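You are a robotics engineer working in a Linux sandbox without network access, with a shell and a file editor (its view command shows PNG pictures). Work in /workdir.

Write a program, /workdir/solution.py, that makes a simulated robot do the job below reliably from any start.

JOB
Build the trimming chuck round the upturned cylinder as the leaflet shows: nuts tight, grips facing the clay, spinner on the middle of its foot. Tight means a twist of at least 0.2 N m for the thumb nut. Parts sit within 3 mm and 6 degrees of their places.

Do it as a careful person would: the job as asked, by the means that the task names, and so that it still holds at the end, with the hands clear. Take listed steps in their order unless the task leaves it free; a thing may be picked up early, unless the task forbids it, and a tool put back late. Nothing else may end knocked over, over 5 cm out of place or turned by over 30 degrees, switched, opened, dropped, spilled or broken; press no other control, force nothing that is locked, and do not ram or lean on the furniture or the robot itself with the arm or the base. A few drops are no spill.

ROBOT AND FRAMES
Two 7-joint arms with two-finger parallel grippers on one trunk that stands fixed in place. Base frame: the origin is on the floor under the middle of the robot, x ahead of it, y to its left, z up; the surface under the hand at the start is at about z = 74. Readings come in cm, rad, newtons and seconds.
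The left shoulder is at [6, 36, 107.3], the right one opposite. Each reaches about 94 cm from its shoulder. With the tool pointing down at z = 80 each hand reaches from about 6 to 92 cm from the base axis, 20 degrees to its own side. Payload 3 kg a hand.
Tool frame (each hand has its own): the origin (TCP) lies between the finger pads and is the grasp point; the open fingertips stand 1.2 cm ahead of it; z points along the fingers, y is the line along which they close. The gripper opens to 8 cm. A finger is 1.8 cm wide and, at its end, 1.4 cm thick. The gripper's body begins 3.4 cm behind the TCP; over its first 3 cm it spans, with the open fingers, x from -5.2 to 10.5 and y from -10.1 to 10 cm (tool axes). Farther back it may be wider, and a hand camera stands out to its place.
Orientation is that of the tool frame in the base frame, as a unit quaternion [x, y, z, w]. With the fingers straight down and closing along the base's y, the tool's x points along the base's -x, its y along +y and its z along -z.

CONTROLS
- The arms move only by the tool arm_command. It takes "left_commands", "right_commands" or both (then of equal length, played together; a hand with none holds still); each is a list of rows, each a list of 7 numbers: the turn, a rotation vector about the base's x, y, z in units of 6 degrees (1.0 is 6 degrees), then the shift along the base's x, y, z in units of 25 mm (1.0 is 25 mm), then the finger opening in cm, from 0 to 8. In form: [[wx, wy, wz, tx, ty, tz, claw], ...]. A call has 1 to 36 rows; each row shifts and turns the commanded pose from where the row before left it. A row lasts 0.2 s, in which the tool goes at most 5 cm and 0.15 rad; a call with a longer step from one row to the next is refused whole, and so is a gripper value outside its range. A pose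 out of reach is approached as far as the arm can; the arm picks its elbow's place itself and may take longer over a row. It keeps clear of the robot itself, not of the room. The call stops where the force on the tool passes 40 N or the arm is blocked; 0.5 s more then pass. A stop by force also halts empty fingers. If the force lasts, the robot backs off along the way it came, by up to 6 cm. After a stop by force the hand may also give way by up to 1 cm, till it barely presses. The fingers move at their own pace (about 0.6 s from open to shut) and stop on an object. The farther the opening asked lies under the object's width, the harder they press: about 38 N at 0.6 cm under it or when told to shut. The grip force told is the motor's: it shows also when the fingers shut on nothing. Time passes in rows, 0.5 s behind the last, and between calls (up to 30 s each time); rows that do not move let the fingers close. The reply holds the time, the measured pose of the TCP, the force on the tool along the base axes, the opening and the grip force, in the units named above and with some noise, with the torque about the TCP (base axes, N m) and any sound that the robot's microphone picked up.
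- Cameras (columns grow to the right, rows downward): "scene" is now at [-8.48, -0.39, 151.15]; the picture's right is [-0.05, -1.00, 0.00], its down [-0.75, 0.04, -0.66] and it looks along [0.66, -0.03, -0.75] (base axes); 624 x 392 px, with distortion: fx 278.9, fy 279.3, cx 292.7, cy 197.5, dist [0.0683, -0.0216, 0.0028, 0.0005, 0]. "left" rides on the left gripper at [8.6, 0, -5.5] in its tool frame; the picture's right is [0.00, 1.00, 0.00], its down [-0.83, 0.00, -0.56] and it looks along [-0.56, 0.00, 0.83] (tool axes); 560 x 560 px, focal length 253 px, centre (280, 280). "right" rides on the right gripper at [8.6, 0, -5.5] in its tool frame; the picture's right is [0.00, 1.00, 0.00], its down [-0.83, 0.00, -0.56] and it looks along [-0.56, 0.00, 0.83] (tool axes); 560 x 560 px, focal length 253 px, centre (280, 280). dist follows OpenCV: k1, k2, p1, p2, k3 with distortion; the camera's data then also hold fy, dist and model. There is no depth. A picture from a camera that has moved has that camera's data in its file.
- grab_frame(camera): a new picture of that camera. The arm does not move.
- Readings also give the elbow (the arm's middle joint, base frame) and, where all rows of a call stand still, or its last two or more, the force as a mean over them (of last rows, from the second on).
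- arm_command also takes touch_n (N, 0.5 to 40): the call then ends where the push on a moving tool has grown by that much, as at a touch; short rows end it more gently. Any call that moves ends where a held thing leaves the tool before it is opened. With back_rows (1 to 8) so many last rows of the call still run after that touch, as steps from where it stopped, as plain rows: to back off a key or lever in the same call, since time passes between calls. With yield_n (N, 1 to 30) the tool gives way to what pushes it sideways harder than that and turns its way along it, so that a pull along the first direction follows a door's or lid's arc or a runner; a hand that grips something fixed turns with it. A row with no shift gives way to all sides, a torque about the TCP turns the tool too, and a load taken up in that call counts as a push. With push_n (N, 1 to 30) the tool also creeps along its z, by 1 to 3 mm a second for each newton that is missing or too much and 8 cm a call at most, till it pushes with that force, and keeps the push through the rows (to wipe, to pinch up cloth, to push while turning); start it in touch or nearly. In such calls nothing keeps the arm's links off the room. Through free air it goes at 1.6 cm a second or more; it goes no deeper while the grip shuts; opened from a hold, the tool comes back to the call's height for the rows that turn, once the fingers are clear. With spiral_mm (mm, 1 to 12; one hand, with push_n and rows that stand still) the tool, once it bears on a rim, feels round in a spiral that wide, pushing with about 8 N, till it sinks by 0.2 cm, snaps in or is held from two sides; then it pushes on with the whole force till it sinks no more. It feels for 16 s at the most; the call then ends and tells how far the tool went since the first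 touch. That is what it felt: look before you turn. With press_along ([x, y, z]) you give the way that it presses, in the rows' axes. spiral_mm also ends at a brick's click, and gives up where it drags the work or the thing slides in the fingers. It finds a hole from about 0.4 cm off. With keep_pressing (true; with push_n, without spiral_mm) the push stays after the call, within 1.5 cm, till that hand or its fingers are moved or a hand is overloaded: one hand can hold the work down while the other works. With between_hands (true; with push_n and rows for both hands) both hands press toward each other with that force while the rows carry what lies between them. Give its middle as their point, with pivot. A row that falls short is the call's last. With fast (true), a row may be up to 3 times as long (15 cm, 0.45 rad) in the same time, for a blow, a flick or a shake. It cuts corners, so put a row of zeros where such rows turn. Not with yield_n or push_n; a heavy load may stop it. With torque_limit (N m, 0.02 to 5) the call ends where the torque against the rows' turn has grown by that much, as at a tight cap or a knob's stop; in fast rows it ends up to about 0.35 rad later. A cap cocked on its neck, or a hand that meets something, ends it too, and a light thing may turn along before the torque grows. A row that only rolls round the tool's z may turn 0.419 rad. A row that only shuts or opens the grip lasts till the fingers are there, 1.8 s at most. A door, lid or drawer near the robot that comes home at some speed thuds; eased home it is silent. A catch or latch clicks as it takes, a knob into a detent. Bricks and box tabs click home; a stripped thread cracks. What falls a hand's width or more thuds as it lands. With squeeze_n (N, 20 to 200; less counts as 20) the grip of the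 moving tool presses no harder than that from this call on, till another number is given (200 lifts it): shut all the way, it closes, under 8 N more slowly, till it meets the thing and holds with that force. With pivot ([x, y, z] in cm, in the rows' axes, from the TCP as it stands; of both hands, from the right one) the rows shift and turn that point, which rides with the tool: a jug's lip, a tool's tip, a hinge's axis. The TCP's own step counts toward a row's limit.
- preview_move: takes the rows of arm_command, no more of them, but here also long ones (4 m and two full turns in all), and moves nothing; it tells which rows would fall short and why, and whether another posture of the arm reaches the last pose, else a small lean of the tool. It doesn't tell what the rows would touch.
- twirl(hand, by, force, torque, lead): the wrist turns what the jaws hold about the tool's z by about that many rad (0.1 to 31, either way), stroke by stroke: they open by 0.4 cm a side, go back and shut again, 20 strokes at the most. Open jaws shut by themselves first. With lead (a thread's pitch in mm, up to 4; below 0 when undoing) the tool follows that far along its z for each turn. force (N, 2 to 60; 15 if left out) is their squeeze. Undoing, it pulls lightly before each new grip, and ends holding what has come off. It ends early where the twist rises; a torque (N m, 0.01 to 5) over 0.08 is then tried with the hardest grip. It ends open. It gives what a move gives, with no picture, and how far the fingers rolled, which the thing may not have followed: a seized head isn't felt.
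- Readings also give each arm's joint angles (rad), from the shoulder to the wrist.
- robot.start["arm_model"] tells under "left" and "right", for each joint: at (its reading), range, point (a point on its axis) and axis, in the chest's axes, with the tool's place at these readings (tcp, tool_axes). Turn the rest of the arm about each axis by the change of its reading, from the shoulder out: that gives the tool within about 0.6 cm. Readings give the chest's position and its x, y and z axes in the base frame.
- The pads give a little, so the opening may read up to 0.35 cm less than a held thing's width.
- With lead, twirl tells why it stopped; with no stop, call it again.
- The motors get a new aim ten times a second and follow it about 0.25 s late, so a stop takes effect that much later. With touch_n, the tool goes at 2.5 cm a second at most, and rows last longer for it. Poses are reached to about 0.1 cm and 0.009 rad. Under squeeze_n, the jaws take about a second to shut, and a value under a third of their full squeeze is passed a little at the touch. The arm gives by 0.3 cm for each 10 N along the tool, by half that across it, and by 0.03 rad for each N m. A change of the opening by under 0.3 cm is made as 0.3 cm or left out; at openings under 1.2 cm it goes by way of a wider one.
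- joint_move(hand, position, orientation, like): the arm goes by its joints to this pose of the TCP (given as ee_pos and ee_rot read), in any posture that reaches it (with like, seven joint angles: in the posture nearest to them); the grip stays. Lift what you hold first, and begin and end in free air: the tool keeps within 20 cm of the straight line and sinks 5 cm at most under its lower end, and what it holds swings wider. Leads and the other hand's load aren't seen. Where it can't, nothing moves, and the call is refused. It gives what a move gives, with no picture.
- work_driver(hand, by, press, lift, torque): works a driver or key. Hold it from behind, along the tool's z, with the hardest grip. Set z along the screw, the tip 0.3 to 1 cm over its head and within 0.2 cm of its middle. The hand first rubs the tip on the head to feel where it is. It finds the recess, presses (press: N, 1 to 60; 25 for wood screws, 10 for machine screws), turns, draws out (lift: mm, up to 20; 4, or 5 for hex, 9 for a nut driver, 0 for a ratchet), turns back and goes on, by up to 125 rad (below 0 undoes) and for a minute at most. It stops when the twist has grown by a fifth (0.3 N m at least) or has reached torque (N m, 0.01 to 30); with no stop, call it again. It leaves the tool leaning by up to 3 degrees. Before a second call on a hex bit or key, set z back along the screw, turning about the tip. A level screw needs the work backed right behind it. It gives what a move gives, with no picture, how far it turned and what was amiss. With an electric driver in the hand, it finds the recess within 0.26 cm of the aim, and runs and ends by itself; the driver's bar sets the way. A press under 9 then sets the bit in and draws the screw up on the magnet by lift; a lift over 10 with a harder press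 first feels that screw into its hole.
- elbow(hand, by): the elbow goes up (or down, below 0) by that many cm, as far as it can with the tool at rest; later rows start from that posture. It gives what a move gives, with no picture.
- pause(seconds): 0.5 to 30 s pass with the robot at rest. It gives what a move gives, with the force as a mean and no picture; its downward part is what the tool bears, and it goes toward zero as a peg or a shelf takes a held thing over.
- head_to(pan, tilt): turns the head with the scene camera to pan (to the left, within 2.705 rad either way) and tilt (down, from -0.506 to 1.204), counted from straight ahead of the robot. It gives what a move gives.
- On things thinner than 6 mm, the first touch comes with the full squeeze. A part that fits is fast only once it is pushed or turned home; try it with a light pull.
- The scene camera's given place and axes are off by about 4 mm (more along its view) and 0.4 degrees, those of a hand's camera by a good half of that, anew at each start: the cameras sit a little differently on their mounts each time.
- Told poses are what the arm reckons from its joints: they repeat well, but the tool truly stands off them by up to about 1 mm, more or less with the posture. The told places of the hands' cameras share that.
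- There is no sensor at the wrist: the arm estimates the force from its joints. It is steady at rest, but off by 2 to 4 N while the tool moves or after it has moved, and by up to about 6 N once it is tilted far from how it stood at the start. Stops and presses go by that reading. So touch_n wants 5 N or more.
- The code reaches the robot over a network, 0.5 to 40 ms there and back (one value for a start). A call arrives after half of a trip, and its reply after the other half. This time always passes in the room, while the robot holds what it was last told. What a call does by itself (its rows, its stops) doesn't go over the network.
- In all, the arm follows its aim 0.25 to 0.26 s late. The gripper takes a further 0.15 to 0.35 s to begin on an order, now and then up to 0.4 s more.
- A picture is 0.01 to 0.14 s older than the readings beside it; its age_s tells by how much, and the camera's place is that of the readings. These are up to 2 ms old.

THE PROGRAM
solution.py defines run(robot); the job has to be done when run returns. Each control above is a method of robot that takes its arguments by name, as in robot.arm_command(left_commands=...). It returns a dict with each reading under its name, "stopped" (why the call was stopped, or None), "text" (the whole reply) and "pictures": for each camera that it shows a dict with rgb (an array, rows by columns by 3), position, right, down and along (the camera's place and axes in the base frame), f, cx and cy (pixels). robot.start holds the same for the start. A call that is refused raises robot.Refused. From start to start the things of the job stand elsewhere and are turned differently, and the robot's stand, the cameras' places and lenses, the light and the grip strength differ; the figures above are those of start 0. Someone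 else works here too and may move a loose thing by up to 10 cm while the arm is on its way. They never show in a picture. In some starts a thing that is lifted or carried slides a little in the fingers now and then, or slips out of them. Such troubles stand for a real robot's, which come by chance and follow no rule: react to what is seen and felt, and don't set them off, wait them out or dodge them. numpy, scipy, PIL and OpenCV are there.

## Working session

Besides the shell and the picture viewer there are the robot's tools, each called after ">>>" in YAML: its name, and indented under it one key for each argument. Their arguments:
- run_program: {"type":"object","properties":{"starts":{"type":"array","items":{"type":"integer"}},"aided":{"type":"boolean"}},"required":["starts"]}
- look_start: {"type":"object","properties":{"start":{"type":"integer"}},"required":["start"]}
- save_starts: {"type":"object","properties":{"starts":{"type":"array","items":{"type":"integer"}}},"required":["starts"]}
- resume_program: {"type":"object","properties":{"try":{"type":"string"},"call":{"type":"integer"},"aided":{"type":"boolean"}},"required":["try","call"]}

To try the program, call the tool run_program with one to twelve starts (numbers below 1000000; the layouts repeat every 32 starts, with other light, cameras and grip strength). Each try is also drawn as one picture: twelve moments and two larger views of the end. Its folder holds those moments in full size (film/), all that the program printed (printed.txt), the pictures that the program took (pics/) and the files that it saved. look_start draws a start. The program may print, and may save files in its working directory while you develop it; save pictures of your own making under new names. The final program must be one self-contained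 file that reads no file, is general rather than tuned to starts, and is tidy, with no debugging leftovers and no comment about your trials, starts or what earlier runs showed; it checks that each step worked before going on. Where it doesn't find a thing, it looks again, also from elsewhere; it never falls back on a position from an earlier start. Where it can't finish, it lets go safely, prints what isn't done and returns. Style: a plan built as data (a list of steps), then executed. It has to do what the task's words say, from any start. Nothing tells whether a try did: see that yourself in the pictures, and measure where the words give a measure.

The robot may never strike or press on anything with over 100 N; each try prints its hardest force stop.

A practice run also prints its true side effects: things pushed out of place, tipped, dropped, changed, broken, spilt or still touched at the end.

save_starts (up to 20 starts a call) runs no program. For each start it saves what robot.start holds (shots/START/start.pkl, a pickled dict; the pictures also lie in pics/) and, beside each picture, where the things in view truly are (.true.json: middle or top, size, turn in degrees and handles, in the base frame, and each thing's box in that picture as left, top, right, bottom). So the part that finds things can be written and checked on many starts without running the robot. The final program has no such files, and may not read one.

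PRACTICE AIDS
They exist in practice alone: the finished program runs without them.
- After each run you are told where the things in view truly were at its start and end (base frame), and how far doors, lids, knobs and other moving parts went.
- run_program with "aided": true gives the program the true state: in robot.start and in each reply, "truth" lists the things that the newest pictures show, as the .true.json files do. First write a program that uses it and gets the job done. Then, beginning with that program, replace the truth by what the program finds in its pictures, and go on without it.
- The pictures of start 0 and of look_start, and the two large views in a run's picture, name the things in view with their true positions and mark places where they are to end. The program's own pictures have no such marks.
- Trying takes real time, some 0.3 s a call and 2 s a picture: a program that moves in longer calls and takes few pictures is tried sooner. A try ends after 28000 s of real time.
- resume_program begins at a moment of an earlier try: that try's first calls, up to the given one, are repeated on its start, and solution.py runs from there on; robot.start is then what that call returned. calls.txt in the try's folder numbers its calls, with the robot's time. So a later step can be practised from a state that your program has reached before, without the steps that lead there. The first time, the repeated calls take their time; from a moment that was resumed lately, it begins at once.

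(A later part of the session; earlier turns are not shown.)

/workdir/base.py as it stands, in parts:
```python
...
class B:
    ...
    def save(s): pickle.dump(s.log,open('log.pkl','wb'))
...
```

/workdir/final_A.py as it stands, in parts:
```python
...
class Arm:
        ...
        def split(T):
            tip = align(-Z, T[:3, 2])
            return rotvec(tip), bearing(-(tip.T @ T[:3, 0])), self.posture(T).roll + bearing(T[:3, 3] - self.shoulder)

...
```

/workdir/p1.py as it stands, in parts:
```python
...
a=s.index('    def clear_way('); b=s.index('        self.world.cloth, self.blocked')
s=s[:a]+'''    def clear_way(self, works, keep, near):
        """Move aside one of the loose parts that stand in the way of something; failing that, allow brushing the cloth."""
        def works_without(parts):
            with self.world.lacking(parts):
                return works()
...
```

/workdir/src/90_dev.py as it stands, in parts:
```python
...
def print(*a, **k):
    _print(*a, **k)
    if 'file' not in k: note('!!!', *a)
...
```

>>> run_program:
  starts: [111,112,113,114,115,116,117,118,119,120,121,124]

```text
start 111: the program ran to its end; ended at 1583 s after 901 calls; force stops 0; side effects: none; picture: runs/040_start111/film.png
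truly, at the start (base frame, cm): chuck plate middle [73.0, 1.3, 76.6], turned -92.0 degrees; chuck slider middle [93.5, 39.5, 74.9], turned -103.0 degrees; chuck rod middle [81.0, 36.0, 77.9], turned -90.0 degrees; rubber grip middle [53.2, -34.5, 75.0], turned -149.0 degrees; chuck slider middle [71.0, 29.5, 75.8], turned 0.0 degrees; chuck rod middle [81.0, 29.5, 77.9], turned -90.0 degrees; rubber grip middle [89.3, -23.6, 75.0], turned 147.0 degrees; chuck slider middle [72.5, 45.1, 74.9], turned 20.0 degrees; chuck rod middle [81.0, 23.0, 77.9], turned -90.0 degrees; rubber grip middle [77.1, -25.6, 75.9], turned 41.0 degrees; rim cushion middle [45.5, -25.0, 74.5], turned -70.0 degrees; leather-hard cylinder middle [76.6, -41.3, 76.7], turned -175.0 degrees; trimming spinner middle [71.5, -28.5, 75.6], turned -90.0 degrees; thumb nut middle [51.5, 30.9, 74.7], turned -97.0 degrees; thumb nut middle [58.1, 48.4, 74.7], turned 10.0 degrees; thumb nut middle [67.5, 38.4, 75.6], turned 91.0 degrees
truly, at the end (base frame, cm): chuck plate middle [70.1, 2.9, 76.6], turned -75.0 degrees; chuck slider middle [68.2, -4.3, 77.1], turned -105.0 degrees; chuck rod middle [75.2, 4.3, 79.2], turned -75.0 degrees; rubber grip middle [66.8, 6.1, 81.8], turned 135.0 degrees; chuck slider middle [77.2, 4.7, 77.1], turned 15.0 degrees; chuck rod middle [68.7, -2.3, 79.2], turned -106.0 degrees; rubber grip middle [68.9, -1.7, 81.8], turned -106.0 degrees; chuck slider middle [64.9, 8.0, 77.1], turned 135.0 degrees; chuck rod middle [66.3, 6.6, 79.2], turned -135.0 degrees; rubber grip middle [74.6, 4.1, 81.8], turned 15.0 degrees; rim cushion middle [70.1, 2.9, 76.7], turned -59.0 degrees; leather-hard cylinder middle [70.1, 2.9, 81.4], turned 167.0 degrees; trimming spinner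 middle [70.1, 3.0, 86.4], turned -91.0 degrees; thumb nut middle [63.5, 9.5, 78.7], turned -120.0 degrees; thumb nut middle [67.6, -6.2, 78.7], turned 0.0 degrees; thumb nut middle [79.2, 5.2, 78.7], turned 48.0 degrees

start 112: the program ran to its end; ended at 1591 s after 902 calls; force stops 0; side effects: none; picture: runs/040_start112/film.png
truly, at the start (base frame, cm): chuck plate middle [78.2, 3.3, 76.6], turned -93.0 degrees; chuck slider middle [78.2, 20.5, 75.8], turned -68.0 degrees; chuck rod middle [86.0, 36.0, 77.9], turned -90.0 degrees; rubber grip middle [90.4, -24.1, 75.8], turned -52.0 degrees; chuck slider middle [76.0, 29.5, 75.8], turned 0.0 degrees; chuck rod middle [86.0, 29.5, 77.9], turned -90.0 degrees; rubber grip middle [55.7, -20.6, 75.0], turned -97.0 degrees; chuck slider middle [56.4, 20.3, 74.9], turned 134.0 degrees; chuck rod middle [86.0, 23.0, 77.9], turned -90.0 degrees; rubber grip middle [70.0, -20.5, 75.9], turned -25.0 degrees; rim cushion middle [76.3, -43.3, 74.5], turned 63.0 degrees; leather-hard cylinder middle [82.9, -14.9, 79.1], turned 167.0 degrees; trimming spinner middle [76.9, -27.6, 75.6], turned -90.0 degrees; thumb nut middle [59.2, 40.1, 74.7], turned -32.0 degrees; thumb nut middle [75.8, 48.3, 74.7], turned -128.0 degrees; thumb nut middle [67.5, 19.4, 75.6], turned 8.0 degrees
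truly, at the end (base frame, cm): chuck plate middle [75.0, 5.0, 76.6], turned -74.0 degrees; chuck slider middle [73.3, -2.3, 77.1], turned -104.0 degrees; chuck rod middle [80.3, 6.5, 79.2], turned -74.0 degrees; rubber grip middle [74.0, 0.4, 81.8], turned -104.0 degrees; chuck slider middle [69.7, 10.0, 77.1], turned 137.0 degrees; chuck rod middle [71.2, 8.7, 79.2], turned -133.0 degrees; rubber grip middle [79.6, 6.3, 81.8], turned 16.0 degrees; chuck slider middle [82.2, 7.1, 77.1], turned 16.0 degrees; chuck rod middle [73.8, -0.3, 79.2], turned -104.0 degrees; rubber grip middle [71.7, 8.2, 81.8], turned 137.0 degrees; rim cushion middle [75.1, 5.0, 76.7], turned 153.0 degrees; leather-hard cylinder middle [75.1, 4.9, 81.4], turned 166.0 degrees; trimming spinner middle [75.1, 5.0, 86.4], turned -96.0 degrees; thumb nut middle [72.8, -4.2, 78.7], turned -71.0 degrees; thumb nut middle [68.2, 11.5, 78.7], turned -46.0 degrees; thumb nut middle [84.0, 7.6, 78.7], turned 88.0 degrees

start 113: the program ran to its end; ended at 1487 s after 819 calls; force stops 0; side effects: none; picture: runs/040_start113/film.png
truly, at the start (base frame, cm): chuck plate middle [71.5, 1.2, 76.6], turned -91.0 degrees; chuck slider middle [55.1, 25.0, 75.4], turned -154.0 degrees; chuck rod middle [81.0, 36.0, 77.9], turned -90.0 degrees; rubber grip middle [65.2, -23.1, 75.9], turned 3.0 degrees; chuck slider middle [71.0, 29.5, 75.8], turned 0.0 degrees; chuck rod middle [81.0, 29.5, 77.9], turned -90.0 degrees; rubber grip middle [62.6, -35.6, 75.5], turned 39.0 degrees; chuck slider middle [61.8, 19.3, 75.8], turned 89.0 degrees; chuck rod middle [81.0, 23.0, 77.9], turned -90.0 degrees; rubber grip middle [43.4, -22.4, 75.0], turned 7.0 degrees; rim cushion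 middle [72.8, -39.9, 74.5], turned -110.0 degrees; leather-hard cylinder middle [88.7, -21.2, 78.2], turned 93.0 degrees; trimming spinner middle [71.5, -28.5, 75.6], turned -90.0 degrees; thumb nut middle [58.4, 38.1, 75.6], turned -70.0 degrees; thumb nut middle [61.6, 33.4, 75.6], turned 40.0 degrees; thumb nut middle [56.3, 4.4, 74.7], turned 159.0 degrees
truly, at the end (base frame, cm): chuck plate middle [69.6, 3.8, 76.6], turned -87.0 degrees; chuck slider middle [66.2, -2.7, 77.1], turned -117.0 degrees; chuck rod middle [75.1, 4.0, 79.2], turned -87.0 degrees; rubber grip middle [74.4, 4.0, 81.8], turned 3.0 degrees; chuck slider middle [77.1, 4.1, 77.1], turned 3.0 degrees; chuck rod middle [67.2, -0.9, 79.2], turned -117.0 degrees; rubber grip middle [67.5, -0.3, 81.8], turned -117.0 degrees; chuck slider middle [65.6, 10.0, 77.1], turned 123.0 degrees; chuck rod middle [66.7, 8.3, 79.2], turned -57.0 degrees; rubber grip middle [67.1, 7.7, 81.8], turned 123.0 degrees; rim cushion middle [69.7, 3.8, 76.7], turned -105.0 degrees; leather-hard cylinder middle [69.6, 3.8, 81.4], turned 91.0 degrees; trimming spinner middle [69.6, 3.8, 86.4], turned -91.0 degrees; thumb nut middle [65.3, -4.6, 78.7], turned -55.0 degrees; thumb nut middle [64.6, 11.7, 78.7], turned 5.0 degrees; thumb nut middle [79.0, 4.2, 78.7], turned 173.0 degrees
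mount a nut: the nut is not where it was

start 114: the program ran to its end; ended at 1913 s after 1113 calls; force stops 0; side effects: none; picture: runs/040_start114/film.png
truly, at the start (base frame, cm): chuck plate middle [67.9, -3.9, 76.6], turned -92.0 degrees; chuck slider middle [66.6, 12.3, 75.4], turned -7.0 degrees; chuck rod middle [76.4, 30.5, 77.9], turned -90.0 degrees; rubber grip middle [77.3, -21.9, 75.9], turned -58.0 degrees; chuck slider middle [66.4, 24.1, 75.8], turned 0.0 degrees; chuck rod middle [76.4, 24.0, 77.9], turned -90.0 degrees; rubber grip middle [56.1, -40.8, 75.2], turned 17.0 degrees; chuck slider middle [45.2, 34.6, 74.9], turned -50.0 degrees; chuck rod middle [76.4, 17.5, 77.9], turned -90.0 degrees; rubber grip middle [60.6, -44.9, 75.0], turned 84.0 degrees; rim cushion middle [75.6, -37.4, 75.4], turned -55.0 degrees; leather-hard cylinder middle [52.8, -25.0, 79.1], turned 92.0 degrees; trimming spinner middle [66.5, -33.5, 75.6], turned -90.0 degrees; thumb nut middle [48.7, 17.1, 74.7], turned -104.0 degrees; thumb nut middle [63.1, 32.0, 75.6], turned -15.0 degrees; thumb nut middle [49.0, 2.0, 74.7], turned 131.0 degrees
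truly, at the end (base frame, cm): chuck plate middle [67.9, -3.8, 76.6], turned -93.0 degrees; chuck slider middle [63.9, -10.1, 77.1], turned -123.0 degrees; chuck rod middle [73.2, -4.0, 79.2], turned -93.0 degrees; rubber grip middle [65.8, 0.3, 81.8], turned 118.0 degrees; chuck slider middle [64.5, 2.7, 77.1], turned 118.0 degrees; chuck rod middle [65.0, -8.4, 79.2], turned -123.0 degrees; rubber grip middle [65.4, -7.8, 81.8], turned -123.0 degrees; chuck slider middle [75.2, -4.1, 77.1], turned -3.0 degrees; chuck rod middle [65.4, 0.9, 79.2], turned -62.0 degrees; rubber grip middle [72.5, -3.9, 81.8], turned -3.0 degrees; rim cushion middle [67.9, -3.8, 76.7], turned -56.0 degrees; leather-hard cylinder middle [68.0, -3.8, 81.4], turned 95.0 degrees; trimming spinner middle [68.0, -3.7, 86.4], turned -93.0 degrees; thumb nut middle [63.5, 4.5, 78.7], turned -143.0 degrees; thumb nut middle [62.8, -11.7, 78.7], turned -23.0 degrees; thumb nut middle [77.3, -4.2, 78.7], turned 91.0 degrees
mount a slider: the left arm did not get there: stopped in row 4 (left hand): the held thing left the tool; the commanded pose is now the measured one
mount a slider: the left arm did not get there: stopped in row 5 (left hand): the held thing left the tool; the commanded pose is now the measured one
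tighten a nut: the fingers missed the nut
mount a nut: the left arm did not get there: stopped in row 6 (left hand): the held thing left the tool; the commanded pose is now the measured one
mount a rod: the rod does not go in

start 115: the program ran to its end; ended at 1598 s after 881 calls; force stops 0; side effects: none; picture: runs/040_start115/film.png
truly, at the start (base frame, cm): chuck plate middle [63.7, 2.9, 76.6], turned -91.0 degrees; chuck slider middle [51.1, 27.0, 75.5], turned 113.0 degrees; chuck rod middle [76.0, 36.0, 77.9], turned -90.0 degrees; rubber grip middle [55.8, -42.4, 75.0], turned -6.0 degrees; chuck slider middle [66.0, 29.5, 75.8], turned 0.0 degrees; chuck rod middle [76.0, 29.5, 77.9], turned -90.0 degrees; rubber grip middle [51.4, -29.0, 75.6], turned -25.0 degrees; chuck slider middle [55.4, 45.5, 74.9], turned -14.0 degrees; chuck rod middle [76.0, 23.0, 77.9], turned -90.0 degrees; rubber grip middle [64.6, -39.9, 75.0], turned -175.0 degrees; rim cushion middle [65.9, -14.0, 75.4], turned -81.0 degrees; leather-hard cylinder middle [76.4, -26.3, 79.1], turned 144.0 degrees; trimming spinner middle [66.5, -28.5, 75.6], turned -90.0 degrees; thumb nut middle [46.8, 18.4, 74.7], turned 7.0 degrees; thumb nut middle [83.6, 27.0, 74.7], turned 127.0 degrees; thumb nut middle [78.0, 18.0, 75.0], turned -28.0 degrees
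truly, at the end (base frame, cm): chuck plate middle [63.7, 3.0, 76.6], turned -91.0 degrees; chuck slider middle [60.1, 9.5, 77.1], turned 119.0 degrees; chuck rod middle [61.1, 7.7, 79.2], turned -61.0 degrees; chuck slider middle [71.2, 2.9, 77.1], turned -1.0 degrees; chuck rod middle [69.2, 3.0, 79.2], turned -91.0 degrees; rubber grip middle [61.2, -1.0, 81.8], turned -121.0 degrees; chuck slider middle [59.9, -3.3, 77.1], turned -121.0 degrees; chuck rod middle [60.9, -1.6, 79.2], turned -121.0 degrees; rubber grip middle [61.5, 7.1, 81.8], turned 119.0 degrees; rim cushion middle [63.7, 3.0, 76.7], turned 157.0 degrees; leather-hard cylinder middle [63.7, 3.0, 81.4], turned 143.0 degrees; trimming spinner middle [63.8, 3.0, 86.4], turned -91.0 degrees; thumb nut middle [73.1, 2.9, 78.7], turned -4.0 degrees; thumb nut middle [58.9, -5.0, 78.7], turned 126.0 degrees; thumb nut middle [59.1, 11.2, 78.7], turned -65.0 degrees; trimming board middle [66.0, -23.5, 74.4], turned -90.0 degrees
mount a nut: the nut cannot be taken
mount a nut: the nut cannot be taken
mount a nut: the nut cannot be taken

start 116: the program ran to its end; ended at 1519 s after 870 calls; force stops 0; side effects: none; picture: runs/040_start116/film.png
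truly, at the start (base frame, cm): chuck plate middle [72.3, 9.6, 76.6], turned -87.0 degrees; chuck slider middle [81.7, 50.7, 74.9], turned 77.0 degrees; chuck rod middle [81.0, 41.0, 77.9], turned -90.0 degrees; rubber grip middle [58.6, -10.1, 75.9], turned -119.0 degrees; chuck slider middle [71.0, 34.5, 75.8], turned 0.0 degrees; chuck rod middle [81.0, 34.5, 77.9], turned -90.0 degrees; rubber grip middle [53.5, -17.0, 75.0], turned 155.0 degrees; chuck slider middle [61.7, 36.8, 75.8], turned 129.0 degrees; chuck rod middle [81.0, 28.0, 77.9], turned -90.0 degrees; rubber grip middle [66.0, -6.0, 75.6], turned 149.0 degrees; rim cushion middle [73.4, -12.7, 75.4], turned -88.0 degrees; leather-hard cylinder middle [65.5, -35.4, 78.2], turned 87.0 degrees; trimming spinner middle [70.1, -22.3, 75.6], turned -88.0 degrees; thumb nut middle [46.2, 36.8, 74.7], turned 11.0 degrees; thumb nut middle [55.6, 14.3, 74.7], turned 140.0 degrees; thumb nut middle [76.8, 39.1, 75.6], turned 34.0 degrees
truly, at the end (base frame, cm): chuck plate middle [72.2, 9.6, 76.6], turned -88.0 degrees; chuck slider middle [68.3, 15.8, 77.1], turned 123.0 degrees; rubber grip middle [77.0, 9.8, 81.8], turned 2.0 degrees; chuck slider middle [79.7, 9.9, 77.1], turned 2.0 degrees; rubber grip middle [69.8, 13.5, 81.8], turned 123.0 degrees; chuck slider middle [68.9, 3.1, 77.1], turned -118.0 degrees; rubber grip middle [70.1, 5.5, 81.8], turned -118.0 degrees; rim cushion middle [72.2, 9.7, 76.7], turned -10.0 degrees; leather-hard cylinder middle [72.3, 9.6, 81.4], turned 91.0 degrees; trimming spinner middle [72.3, 9.7, 86.4], turned -28.0 degrees; thumb nut middle [67.2, 17.6, 78.7], turned 11.0 degrees; thumb nut middle [67.9, 1.3, 78.7], turned 96.0 degrees; thumb nut middle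 [81.6, 10.0, 78.7], turned 36.0 degrees; trimming board middle [69.5, -17.4, 74.4], turned -88.0 degrees

start 117: the program ran to its end; ended at 1576 s after 903 calls; force stops 0; side effects: none; picture: runs/040_start117/film.png
truly, at the start (base frame, cm): chuck plate middle [66.7, 2.1, 76.6], turned -87.0 degrees; chuck slider middle [62.9, 39.2, 75.8], turned 0.0 degrees; chuck rod middle [76.0, 36.0, 77.9], turned -90.0 degrees; rubber grip middle [50.3, -19.2, 75.5], turned -108.0 degrees; chuck slider middle [66.0, 29.5, 75.8], turned 0.0 degrees; chuck rod middle [76.0, 29.5, 77.9], turned -90.0 degrees; rubber grip middle [59.6, -36.2, 75.0], turned -21.0 degrees; chuck slider middle [49.1, 8.8, 74.9], turned -108.0 degrees; chuck rod middle [76.0, 23.0, 77.9], turned -90.0 degrees; rubber grip middle [77.7, -14.2, 75.9], turned -47.0 degrees; rim cushion middle [87.4, -26.9, 74.5], turned -104.0 degrees; leather-hard cylinder middle [47.2, -41.0, 78.2], turned 69.0 degrees; trimming spinner middle [65.4, -28.3, 75.6], turned -92.0 degrees; thumb nut middle [46.3, 30.2, 74.7], turned -15.0 degrees; thumb nut middle [66.6, 48.5, 74.7], turned 5.0 degrees; thumb nut middle [55.3, 33.9, 75.6], turned -35.0 degrees
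truly, at the end (base frame, cm): chuck plate middle [66.7, 2.3, 76.6], turned -87.0 degrees; chuck slider middle [63.3, -4.3, 77.1], turned -117.0 degrees; chuck rod middle [72.1, 2.6, 79.2], turned -87.0 degrees; rubber grip middle [64.5, -1.9, 81.8], turned -117.0 degrees; chuck slider middle [74.1, 2.7, 77.1], turned 3.0 degrees; chuck rod middle [64.3, -2.6, 79.2], turned -117.0 degrees; chuck slider middle [62.7, 8.4, 77.1], turned 123.0 degrees; chuck rod middle [63.8, 6.8, 79.2], turned -57.0 degrees; rubber grip middle [64.2, 6.2, 81.8], turned 123.0 degrees; rim cushion middle [66.6, 2.3, 76.7], turned -83.0 degrees; leather-hard cylinder middle [66.6, 2.2, 81.4], turned 77.0 degrees; trimming spinner middle [66.7, 2.3, 86.4], turned -89.0 degrees; thumb nut middle [61.5, 10.1, 78.7], turned -67.0 degrees; thumb nut middle [62.4, -6.1, 78.7], turned -54.0 degrees; thumb nut middle [76.0, 2.7, 78.7], turned -79.0 degrees; trimming board middle [65.1, -23.3, 74.4], turned -92.0 degrees
mount a nut: the nut is not where it was

start 118: the program ran to its end; ended at 2260 s after 1315 calls; force stops 0; side effects: none; picture: runs/040_start118/film.png
truly, at the start (base frame, cm): chuck plate middle [71.1, 9.2, 76.6], turned -94.0 degrees; chuck slider middle [90.5, 35.0, 74.9], turned -106.0 degrees; chuck rod middle [80.5, 40.2, 77.9], turned -93.0 degrees; rubber grip middle [84.1, -24.4, 75.9], turned -90.0 degrees; chuck slider middle [70.3, 34.2, 75.8], turned -3.0 degrees; chuck rod middle [80.2, 33.7, 77.9], turned -93.0 degrees; rubber grip middle [77.6, -27.3, 75.9], turned -84.0 degrees; chuck slider middle [69.9, 40.9, 75.8], turned 172.0 degrees; chuck rod middle [79.9, 27.2, 77.9], turned -93.0 degrees; rubber grip middle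 [58.6, -22.5, 75.9], turned 137.0 degrees; rim cushion middle [56.5, -33.5, 74.5], turned 170.0 degrees; leather-hard cylinder middle [63.0, -13.1, 79.1], turned -152.0 degrees; trimming spinner middle [71.5, -23.5, 75.6], turned -90.0 degrees; thumb nut middle [62.8, 46.5, 75.2], turned 175.0 degrees; thumb nut middle [77.0, 43.3, 75.6], turned 93.0 degrees; thumb nut middle [50.1, 50.0, 74.7], turned 139.0 degrees
truly, at the end (base frame, cm): chuck plate middle [71.0, 9.2, 76.6], turned -96.0 degrees; chuck slider middle [78.4, 8.5, 77.1], turned -5.0 degrees; rubber grip middle [68.3, 5.4, 81.8], turned -126.0 degrees; chuck slider middle [66.7, 3.2, 77.1], turned -126.0 degrees; chuck rod middle [76.4, 8.7, 79.2], turned -95.0 degrees; rubber grip middle [75.7, 8.7, 81.8], turned -5.0 degrees; chuck slider middle [68.0, 15.9, 77.1], turned 115.0 degrees; chuck rod middle [67.8, 4.8, 79.2], turned -126.0 degrees; rubber grip middle [69.1, 13.4, 81.8], turned 115.0 degrees; rim cushion middle [71.0, 9.2, 76.7], turned -123.0 degrees; leather-hard cylinder middle [71.0, 9.2, 81.4], turned -143.0 degrees; trimming spinner middle [71.0, 9.2, 86.4], turned -107.0 degrees; thumb nut middle [65.5, 1.6, 78.7], turned -136.0 degrees; thumb nut middle [67.1, 17.8, 78.7], turned 66.0 degrees; thumb nut middle [80.3, 8.3, 78.7], turned 89.0 degrees; trimming board middle [71.0, -18.5, 74.4], turned -90.0 degrees
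mount a cushion: the cushion is not where it was
mount a cushion: the plate is not where it was
mount a grip: the grip is not where it was
mount a grip: the grip is not where it was
mount a grip: the grip is not where it was
mount a grip: the grip is not where it was
mount a grip: the grip is not where it was
mount a grip: the grip is not where it was
mount a grip: the grip is not where it was
mount a grip: the grip is not where it was
mount a grip: the grip is not where it was
mount a grip: the grip is not where it was
mount a grip: the grip is not where it was
mount a grip: the grip is not where it was
mount a grip: the grip sits badly in the fingers
mount a grip: the grip is not where it was
mount a grip: the grip is not where it was
mount a grip: the grip is not where it was
mount a grip: the grip is not where it was
mount a grip: the grip is not where it was
mount a grip: the grip is not where it was
mount a grip: the grip is not where it was
mount a spinner: the spinner sits badly in the fingers

start 119: the program ran to its end; ended at 1767 s after 1048 calls; force stops 0; side effects: none; picture: runs/040_start119/film.png
truly, at the start (base frame, cm): chuck plate middle [70.5, 3.7, 76.6], turned -88.0 degrees; chuck slider middle [78.8, 41.6, 75.3], turned -178.0 degrees; chuck rod middle [81.0, 36.0, 77.9], turned -90.0 degrees; rubber grip middle [54.1, 7.7, 75.0], turned 167.0 degrees; chuck slider middle [71.0, 29.5, 75.8], turned 0.0 degrees; chuck rod middle [81.0, 29.5, 77.9], turned -90.0 degrees; rubber grip middle [52.2, -19.3, 75.0], turned -20.0 degrees; chuck slider middle [49.3, 31.1, 74.9], turned -122.0 degrees; chuck rod middle [81.0, 23.0, 77.9], turned -90.0 degrees; rubber grip middle [83.1, -32.8, 75.9], turned 87.0 degrees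; rim cushion middle [63.6, -40.4, 74.5], turned -100.0 degrees; leather-hard cylinder middle [69.3, -14.5, 79.1], turned 31.0 degrees; trimming spinner middle [71.5, -28.5, 75.6], turned -90.0 degrees; thumb nut middle [93.2, 34.1, 74.7], turned 168.0 degrees; thumb nut middle [75.0, 34.1, 75.6], turned 66.0 degrees; thumb nut middle [70.7, 18.2, 75.2], turned 83.0 degrees
truly, at the end (base frame, cm): chuck plate middle [70.5, 4.2, 76.6], turned -88.0 degrees; chuck slider middle [67.0, -2.3, 77.1], turned -117.0 degrees; chuck rod middle [75.9, 4.3, 79.2], turned -88.0 degrees; rubber grip middle [68.0, 8.1, 81.8], turned 122.0 degrees; chuck slider middle [77.9, 4.4, 77.1], turned 2.0 degrees; chuck rod middle [68.0, -0.6, 79.2], turned -117.0 degrees; rubber grip middle [75.2, 4.3, 81.8], turned 2.0 degrees; chuck slider middle [66.6, 10.4, 77.1], turned 122.0 degrees; chuck rod middle [67.6, 8.7, 79.2], turned -58.0 degrees; rubber grip middle [68.3, 0.0, 81.8], turned -118.0 degrees; rim cushion middle [70.5, 4.2, 76.7], turned -99.0 degrees; leather-hard cylinder middle [70.5, 4.2, 81.4], turned 30.0 degrees; trimming spinner middle [70.5, 4.1, 86.4], turned -91.0 degrees; thumb nut middle [66.1, -4.1, 78.7], turned -127.0 degrees; thumb nut middle [65.5, 12.2, 78.7], turned 113.0 degrees; trimming board middle [71.0, -23.5, 74.4], turned -90.0 degrees
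mount a slider: the slider is not where it was
mount a nut: the left arm did not get there: stopped in row 7 (left hand): the held thing left the tool; the commanded pose is now the measured one

start 120: the program ran to its end; ended at 1566 s after 920 calls; force stops 0; side effects: none; picture: runs/040_start120/film.png
truly, at the start (base frame, cm): chuck plate middle [65.0, 2.0, 76.6], turned -85.0 degrees; chuck slider middle [86.5, 33.6, 74.9], turned 65.0 degrees; chuck rod middle [76.0, 36.0, 77.9], turned -90.0 degrees; rubber grip middle [74.9, -33.2, 75.9], turned -115.0 degrees; chuck slider middle [66.0, 29.5, 75.8], turned 0.0 degrees; chuck rod middle [76.0, 29.5, 77.9], turned -90.0 degrees; rubber grip middle [44.2, -19.2, 75.0], turned -40.0 degrees; chuck slider middle [50.3, 33.0, 75.5], turned 3.0 degrees; chuck rod middle [76.0, 23.0, 77.9], turned -90.0 degrees; rubber grip middle [55.7, -22.2, 75.9], turned 142.0 degrees; rim cushion middle [66.9, -41.7, 74.5], turned 120.0 degrees; leather-hard cylinder middle [85.3, -31.2, 78.2], turned 135.0 degrees; trimming spinner middle [66.5, -28.5, 75.6], turned -90.0 degrees; thumb nut middle [59.6, 28.9, 75.6], turned 141.0 degrees; thumb nut middle [68.9, 18.0, 75.0], turned -41.0 degrees; thumb nut middle [74.9, 18.3, 75.3], turned 180.0 degrees
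truly, at the end (base frame, cm): chuck plate middle [65.0, 1.9, 76.6], turned -85.0 degrees; chuck slider middle [61.9, -4.8, 77.1], turned -116.0 degrees; chuck rod middle [70.4, 2.3, 79.2], turned -85.0 degrees; rubber grip middle [63.1, -2.3, 81.8], turned -115.0 degrees; chuck slider middle [72.4, 2.5, 77.1], turned 5.0 degrees; chuck rod middle [62.8, -2.9, 79.2], turned -25.0 degrees; rubber grip middle [62.4, 5.7, 81.8], turned 125.0 degrees; chuck slider middle [60.8, 7.9, 77.1], turned 125.0 degrees; chuck rod middle [62.0, 6.3, 79.2], turned -145.0 degrees; rubber grip middle [69.7, 2.3, 81.8], turned 5.0 degrees; rim cushion middle [65.1, 1.9, 76.7], turned 124.0 degrees; leather-hard cylinder middle [65.0, 1.9, 81.4], turned 150.0 degrees; trimming spinner middle [65.1, 1.9, 86.4], turned -86.0 degrees; thumb nut middle [74.4, 2.7, 78.7], turned 114.0 degrees; thumb nut middle [59.7, 9.6, 78.7], turned -19.0 degrees; thumb nut middle [61.0, -6.6, 78.7], turned 174.0 degrees
mount a slider: the slider is not where it was

start 121: the program ran to its end; ended at 1461 s after 807 calls; force stops 1, the hardest at 40 N; side effects: none; picture: runs/040_start121/film.png
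truly, at the start (base frame, cm): chuck plate middle [63.9, 7.5, 76.6], turned -93.0 degrees; chuck slider middle [77.0, 47.4, 75.4], turned -127.0 degrees; chuck rod middle [76.0, 41.0, 77.9], turned -90.0 degrees; rubber grip middle [40.5, -29.9, 75.0], turned -100.0 degrees; chuck slider middle [66.0, 34.5, 75.8], turned 0.0 degrees; chuck rod middle [76.0, 34.5, 77.9], turned -90.0 degrees; rubber grip middle [74.2, -24.5, 75.9], turned 65.0 degrees; chuck slider middle [45.7, 31.9, 74.9], turned 83.0 degrees; chuck rod middle [76.0, 28.0, 77.9], turned -90.0 degrees; rubber grip middle [63.4, -34.4, 75.0], turned 109.0 degrees; rim cushion middle [57.2, -20.9, 75.4], turned 15.0 degrees; leather-hard cylinder middle [90.0, -18.9, 78.2], turned 97.0 degrees; trimming spinner middle [66.5, -23.5, 75.6], turned -90.0 degrees; thumb nut middle [69.0, 50.4, 74.7], turned 23.0 degrees; thumb nut middle [70.6, 24.9, 75.6], turned -131.0 degrees; thumb nut middle [61.4, 28.0, 75.6], turned 38.0 degrees
truly, at the end (base frame, cm): chuck plate middle [63.9, 7.5, 76.6], turned -93.0 degrees; chuck slider middle [59.8, 1.2, 77.1], turned -123.0 degrees; chuck rod middle [69.4, 7.1, 79.2], turned -93.0 degrees; chuck slider middle [71.3, 7.0, 77.1], turned -3.0 degrees; chuck rod middle [60.9, 2.9, 79.2], turned -123.0 degrees; rubber grip middle [61.3, 3.5, 81.8], turned -123.0 degrees; chuck slider middle [60.6, 14.1, 77.1], turned 117.0 degrees; chuck rod middle [61.5, 12.4, 79.2], turned -63.0 degrees; rubber grip middle [61.8, 11.8, 81.8], turned 117.0 degrees; rim cushion middle [63.9, 7.5, 76.7], turned 14.0 degrees; leather-hard cylinder middle [64.1, 7.7, 81.4], turned 96.0 degrees; trimming spinner middle [64.0, 7.5, 86.4], turned -95.0 degrees; thumb nut middle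 [58.7, -0.4, 78.7], turned -26.0 degrees; thumb nut middle [59.7, 15.9, 78.7], turned -147.0 degrees; thumb nut middle [73.3, 6.9, 78.7], turned 22.0 degrees; trimming board middle [66.0, -18.5, 74.4], turned -90.0 degrees
mount a grip: the grip is not where it was

start 124: the program ran to its end; ended at 1448 s after 805 calls; force stops 0; side effects: none; picture: runs/040_start124/film.png
truly, at the start (base frame, cm): chuck plate middle [63.3, 14.3, 76.6], turned -91.0 degrees; chuck slider middle [75.0, 57.6, 74.9], turned 106.0 degrees; chuck rod middle [76.0, 46.0, 77.9], turned -90.0 degrees; rubber grip middle [60.9, -1.1, 75.4], turned -163.0 degrees; chuck slider middle [66.0, 39.5, 75.8], turned 0.0 degrees; chuck rod middle [76.0, 39.5, 77.9], turned -90.0 degrees; rubber grip middle [75.1, -17.7, 75.9], turned -44.0 degrees; chuck slider middle [46.3, 49.8, 74.9], turned 105.0 degrees; chuck rod middle [76.0, 33.0, 77.9], turned -90.0 degrees; rubber grip middle [49.9, -28.7, 75.0], turned 126.0 degrees; rim cushion middle [65.5, -8.0, 75.4], turned -88.0 degrees; leather-hard cylinder middle [56.9, -7.8, 79.1], turned 178.0 degrees; trimming spinner middle [65.8, -18.0, 75.6], turned -88.0 degrees; thumb nut middle [53.1, 34.6, 75.6], turned -48.0 degrees; thumb nut middle [46.3, 38.1, 74.7], turned 110.0 degrees; thumb nut middle [81.7, 48.8, 74.7], turned 26.0 degrees
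truly, at the end (base frame, cm): chuck plate middle [63.4, 14.3, 76.6], turned -92.0 degrees; chuck slider middle [59.9, 20.8, 77.1], turned 118.0 degrees; chuck rod middle [60.8, 19.0, 79.2], turned -62.0 degrees; rubber grip middle [61.0, 10.4, 81.8], turned -122.0 degrees; chuck slider middle [70.8, 14.1, 77.1], turned -2.0 degrees; chuck rod middle [68.8, 14.2, 79.2], turned -92.0 degrees; rubber grip middle [68.1, 14.2, 81.8], turned -2.0 degrees; chuck slider middle [59.5, 8.1, 77.1], turned -122.0 degrees; chuck rod middle [60.6, 9.8, 79.2], turned -122.0 degrees; rubber grip middle [61.2, 18.4, 81.8], turned 118.0 degrees; rim cushion middle [63.4, 14.3, 76.7], turned -90.0 degrees; leather-hard cylinder middle [63.5, 14.3, 81.4], turned 161.0 degrees; trimming spinner middle [63.5, 14.3, 86.4], turned -89.0 degrees; thumb nut middle [72.8, 14.0, 78.7], turned -45.0 degrees; thumb nut middle [58.4, 6.3, 78.7], turned 51.0 degrees; thumb nut middle [59.0, 22.6, 78.7], turned -141.0 degrees
```

```bash
cd /workdir; ls runs/040_start118 runs/040_start118/film; ls runs/040_start118/pics | wc -l; head -5 runs/040_start118/calls.txt; python3 - <<'E'
from PIL import Image
import glob
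for f in sorted(glob.glob('runs/040_start118/film/*')): print(f, Image.open(f).size)
E
```

```text
runs/040_start118:
calls.txt
film
film.png
pics
printed.txt
solution.py

runs/040_start118/film:
00_0s.png
01_49s.png
02_137s.png
03_214s.png
04_334s.png
05_511s.png
06_780s.png
07_965s.png
08_1195s.png
09_1470s.png
10_1903s.png
11_2260s.png
432
1 1.0 s pause
2 2.6 s arm_command
3 5.1 s arm_command
4 7.4 s arm_command
5 7.5 s grab_frame
runs/040_start118/film/00_0s.png (640, 400)
runs/040_start118/film/01_49s.png (640, 400)
runs/040_start118/film/02_137s.png (640, 400)
runs/040_start118/film/03_214s.png (640, 400)
runs/040_start118/film/04_334s.png (640, 400)
runs/040_start118/film/05_511s.png (640, 400)
runs/040_start118/film/06_780s.png (640, 400)
runs/040_start118/film/07_965s.png (640, 400)
runs/040_start118/film/08_1195s.png (640, 400)
runs/040_start118/film/09_1470s.png (640, 400)
runs/040_start118/film/10_1903s.png (640, 400)
runs/040_start118/film/11_2260s.png (640, 400)
```

View /workdir/runs/040_start118/film.png

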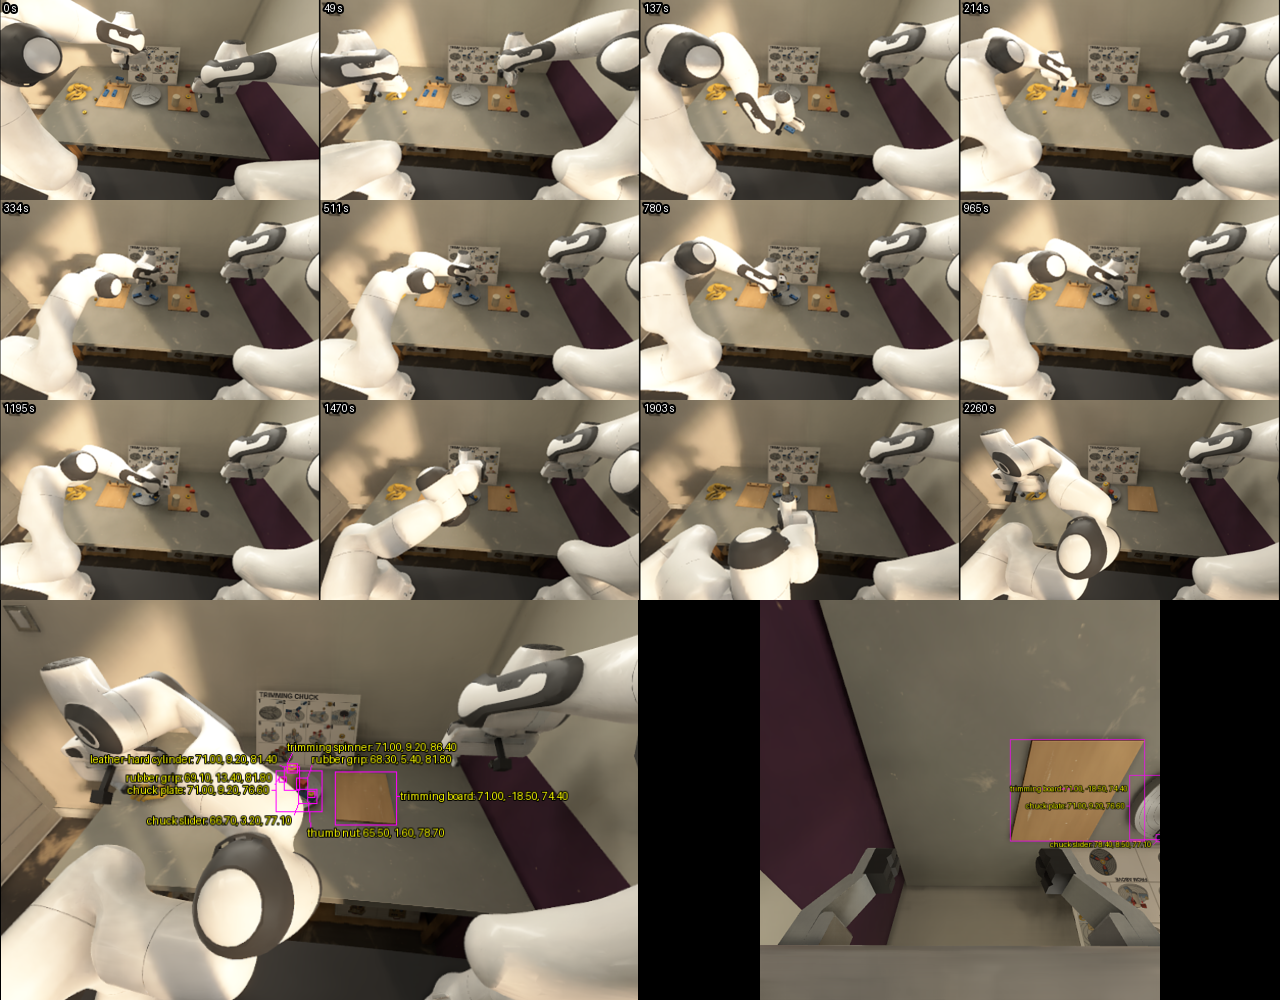

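```bash
cd /workdir; ls runs/040_start118/pics | head -8; ls runs/040_start118/pics | grep png | tr '\n' ' ' | cut -c1-4000; cat runs/040_start118/pics/$(ls runs/040_start118/pics | grep json | sed -n 100p); awk '/grab_frame/{n++; if(n>85) printf "%d:c%d:%ds ", n,$1,$2}' runs/040_start118/calls.txt
```

```text
000_left.json
000_left.png
000_right.json
000_right.png
000_scene.json
000_scene.png
006_right.json
006_right.png
000_left.png 000_right.png 000_scene.png 006_right.png 008_right.png 011_right.png 013_right.png 017_left.png 019_left.png 021_left.png 024_left.png 030_right.png 034_right.png 037_right.png 041_right.png 051_left.png 054_left.png 056_left.png 060_left.png 063_left.png 065_left.png 073_left.png 075_left.png 083_left.png 096_left.png 098_left.png 1002_right.png 1008_right.png 1012_right.png 1014_right.png 1022_right.png 1027_right.png 1030_right.png 1034_right.png 1038_right.png 1041_right.png 1044_right.png 1048_right.png 1052_right.png 1059_right.png 1063_right.png 1066_right.png 1068_right.png 1072_right.png 1074_right.png 1078_left.png 1083_right.png 1087_right.png 1089_right.png 1093_left.png 1100_right.png 1102_right.png 110_left.png 1112_right.png 1117_right.png 1128_right.png 1133_left.png 1135_left.png 1146_left.png 1149_left.png 114_left.png 1164_left.png 1169_right.png 1173_right.png 1177_right.png 1179_right.png 1181_right.png 1185_right.png 1187_right.png 1189_right.png 1193_right.png 1195_right.png 1197_right.png 1201_right.png 1203_right.png 1208_right.png 1213_right.png 1215_right.png 1221_right.png 1226_right.png 1228_right.png 1235_right.png 1237_right.png 1247_right.png 1259_right.png 125_left.png 1263_right.png 1267_right.png 1269_right.png 1275_left.png 1277_left.png 127_left.png 1288_left.png 1291_left.png 1306_left.png 130_left.png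 1311_right.png 1313_right.png 1315_right.png 1317_right.png 1324_right.png 1329_right.png 132_left.png 1339_right.png 1343_left.png 1345_left.png 1347_left.png 134_left.png 1357_left.png 1361_left.png 1372_left.png 137_left.png 1384_left.png 139_left.png 141_left.png 152_left.png 156_left.png 167_left.png 169_left.png 171_left.png 182_left.png 186_left.png 197_left.png 199_left.png 201_left.png 210_left.png 213_left.png 224_left.png 227_left.png 385_left.png 387_left.png 402_left.png 404_left.png 406_left.png 417_left.png 420_left.png 427_left.png 439_left.png 441_left.png 512_left.png 514_left.png 527_left.png 529_left.png 531_left.png 540_left.png 551_left.png 553_left.png 563_left.png 566_left.png 573_left.png 586_left.png 588_left.png 657_left.png 659_left.png 674_left.png 678_right.png 681_right.png 686_right.png 688_right.png 690_right.png 700_right.png 707_right.png 721_left.png 723_left.png 725_left.png 727_left.png 738_left.png 741_left.png 751_left.png 753_left.png 755_left.png 765_left.png 768_left.png 778_left.png 780_left.png 782_left.png 792_left.png 796_left.png 805_left.png 807_left.png 809_left.png 819_left.png 822_left.png 832_left.png 834_left.png 836_left.png 846_left.png 849_left.png 860_left.png 864_right.png 877_right.png 882_right.png 886_right.png 890_right.png 894_right.png 898_right.png 905_right.png 909_right.png 913_right.png 916_right.png 920_right.png 923_right.png 925_right.png 929_right.png 932_right.png 935_right.png 937_right.png 939_right.png 941_right.png 951_right.png 963_right.png 968_left.png 970_left.png 980_left.png 983_left.png 998_left.png 
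{"position": [62.0, -25.71, 85.58], "right": [-0.3063, 0.9519, -0.0107], "down": [0.7011, 0.2331, 0.6739], "along": [0.6439, 0.1989, -0.7388], "f": 252.8, "cx": 280.0, "cy": 280.0, "age_s": 0.069}86:c681:1336s 87:c691:1347s 88:c693:1350s 89:c695:1352s 90:c705:1362s 91:c708:1367s 92:c718:1380s 93:c720:1383s 94:c722:1385s 95:c732:1395s 96:c735:1400s 97:c744:1413s 98:c746:1415s 99:c748:1418s 100:c758:1429s 101:c761:1434s 102:c771:1447s 103:c773:1450s 104:c775:1451s 105:c785:1463s 106:c788:1467s 107:c798:1479s 108:c802:1486s 109:c815:1501s 110:c820:1508s 111:c824:1512s 112:c828:1517s 113:c832:1523s 114:c836:1528s 115:c843:1538s 116:c847:1543s 117:c850:1547s 118:c853:1551s 119:c857:1558s 120:c860:1563s 121:c862:1567s 122:c866:1572s 123:c869:1577s 124:c872:1581s 125:c874:1584s 126:c876:1586s 127:c878:1589s 128:c888:1601s 129:c900:1621s 130:c904:1629s 131:c906:1631s 132:c916:1642s 133:c919:1648s 134:c934:1677s 135:c938:1684s 136:c944:1693s 137:c948:1699s 138:c950:1702s 139:c958:1714s 140:c962:1720s 141:c965:1724s 142:c969:1731s 143:c973:1736s 144:c976:1740s 145:c979:1744s 146:c983:1749s 147:c987:1754s 148:c994:1766s 149:c998:1773s 150:c1001:1778s 151:c1003:1780s 152:c1007:1786s 153:c1009:1788s 154:c1013:1797s 155:c1017:1807s 156:c1021:1812s 157:c1023:1815s 158:c1027:1825s 159:c1034:1839s 160:c1036:1843s 161:c1046:1855s 162:c1051:1862s 163:c1062:1879s 164:c1067:1889s 165:c1069:1891s 166:c1079:1903s 167:c1082:1908s 168:c1097:1936s 169:c1102:1944s 170:c1106:1950s 171:c1110:1956s 172:c1112:1959s 173:c1114:1961s 174:c1118:1967s 175:c1120:1969s 176:c1122:1972s 177:c1126:1977s 178:c1128:1981s 179:c1130:1983s 180:c1134:1989s 181:c1136:1992s 182:c1141:2000s 183:c1145:2005s 184:c1147:2008s 185:c1153:2018s 186:c1158:2025s 187:c1160:2027s 188:c1167:2040s 189:c1169:2042s 190:c1179:2055s 191:c1191:2074s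 192:c1195:2083s 193:c1199:2088s 194:c1201:2091s 195:c1207:2102s 196:c1209:2104s 197:c1219:2116s 198:c1222:2123s 199:c1237:2151s 200:c1242:2161s 201:c1244:2163s 202:c1246:2165s 203:c1248:2168s 204:c1255:2177s 205:c1260:2184s 206:c1270:2199s 207:c1274:2208s 208:c1276:2209s 209:c1278:2211s 210:c1288:2223s 211:c1291:2227s 212:c1302:2242s 213:c1314:2256s 
```

```bash
cd /workdir; cat > sheet.py <<'E'
import sys,glob,os,json,numpy as np,cv2
from PIL import Image
def files(run):
    fs=[f for f in glob.glob(f'runs/{run}/pics/*.png') if not os.path.basename(f).startswith('000_')]
    return sorted(fs,key=lambda f:int(os.path.basename(f).split('_')[0]))
def sheet(run,ns,size=280,cols=6,out='v/a.png'):
    fs=files(run); ims=[]
    for n in ns:
        f=fs[n-1 if n>0 else n]; im=np.array(Image.open(f).convert('RGB').resize((size,size),Image.LANCZOS))
        cv2.putText(im,f'{n} {f.split("_")[-1][0]}',(3,14),0,.5,(0,255,0),1,cv2.LINE_AA); ims.append(im)
    while len(ims)%cols: ims.append(0*ims[0])
    Image.fromarray(np.vstack([np.hstack(ims[k:k+cols]) for k in range(0,len(ims),cols)])).save(out)
if __name__=='__main__': sheet(sys.argv[1],eval(sys.argv[2]),*map(int,sys.argv[3:]))
E
python3 sheet.py 040_start118 'range(107,131)' 280 6
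```

```text
(no output)
```

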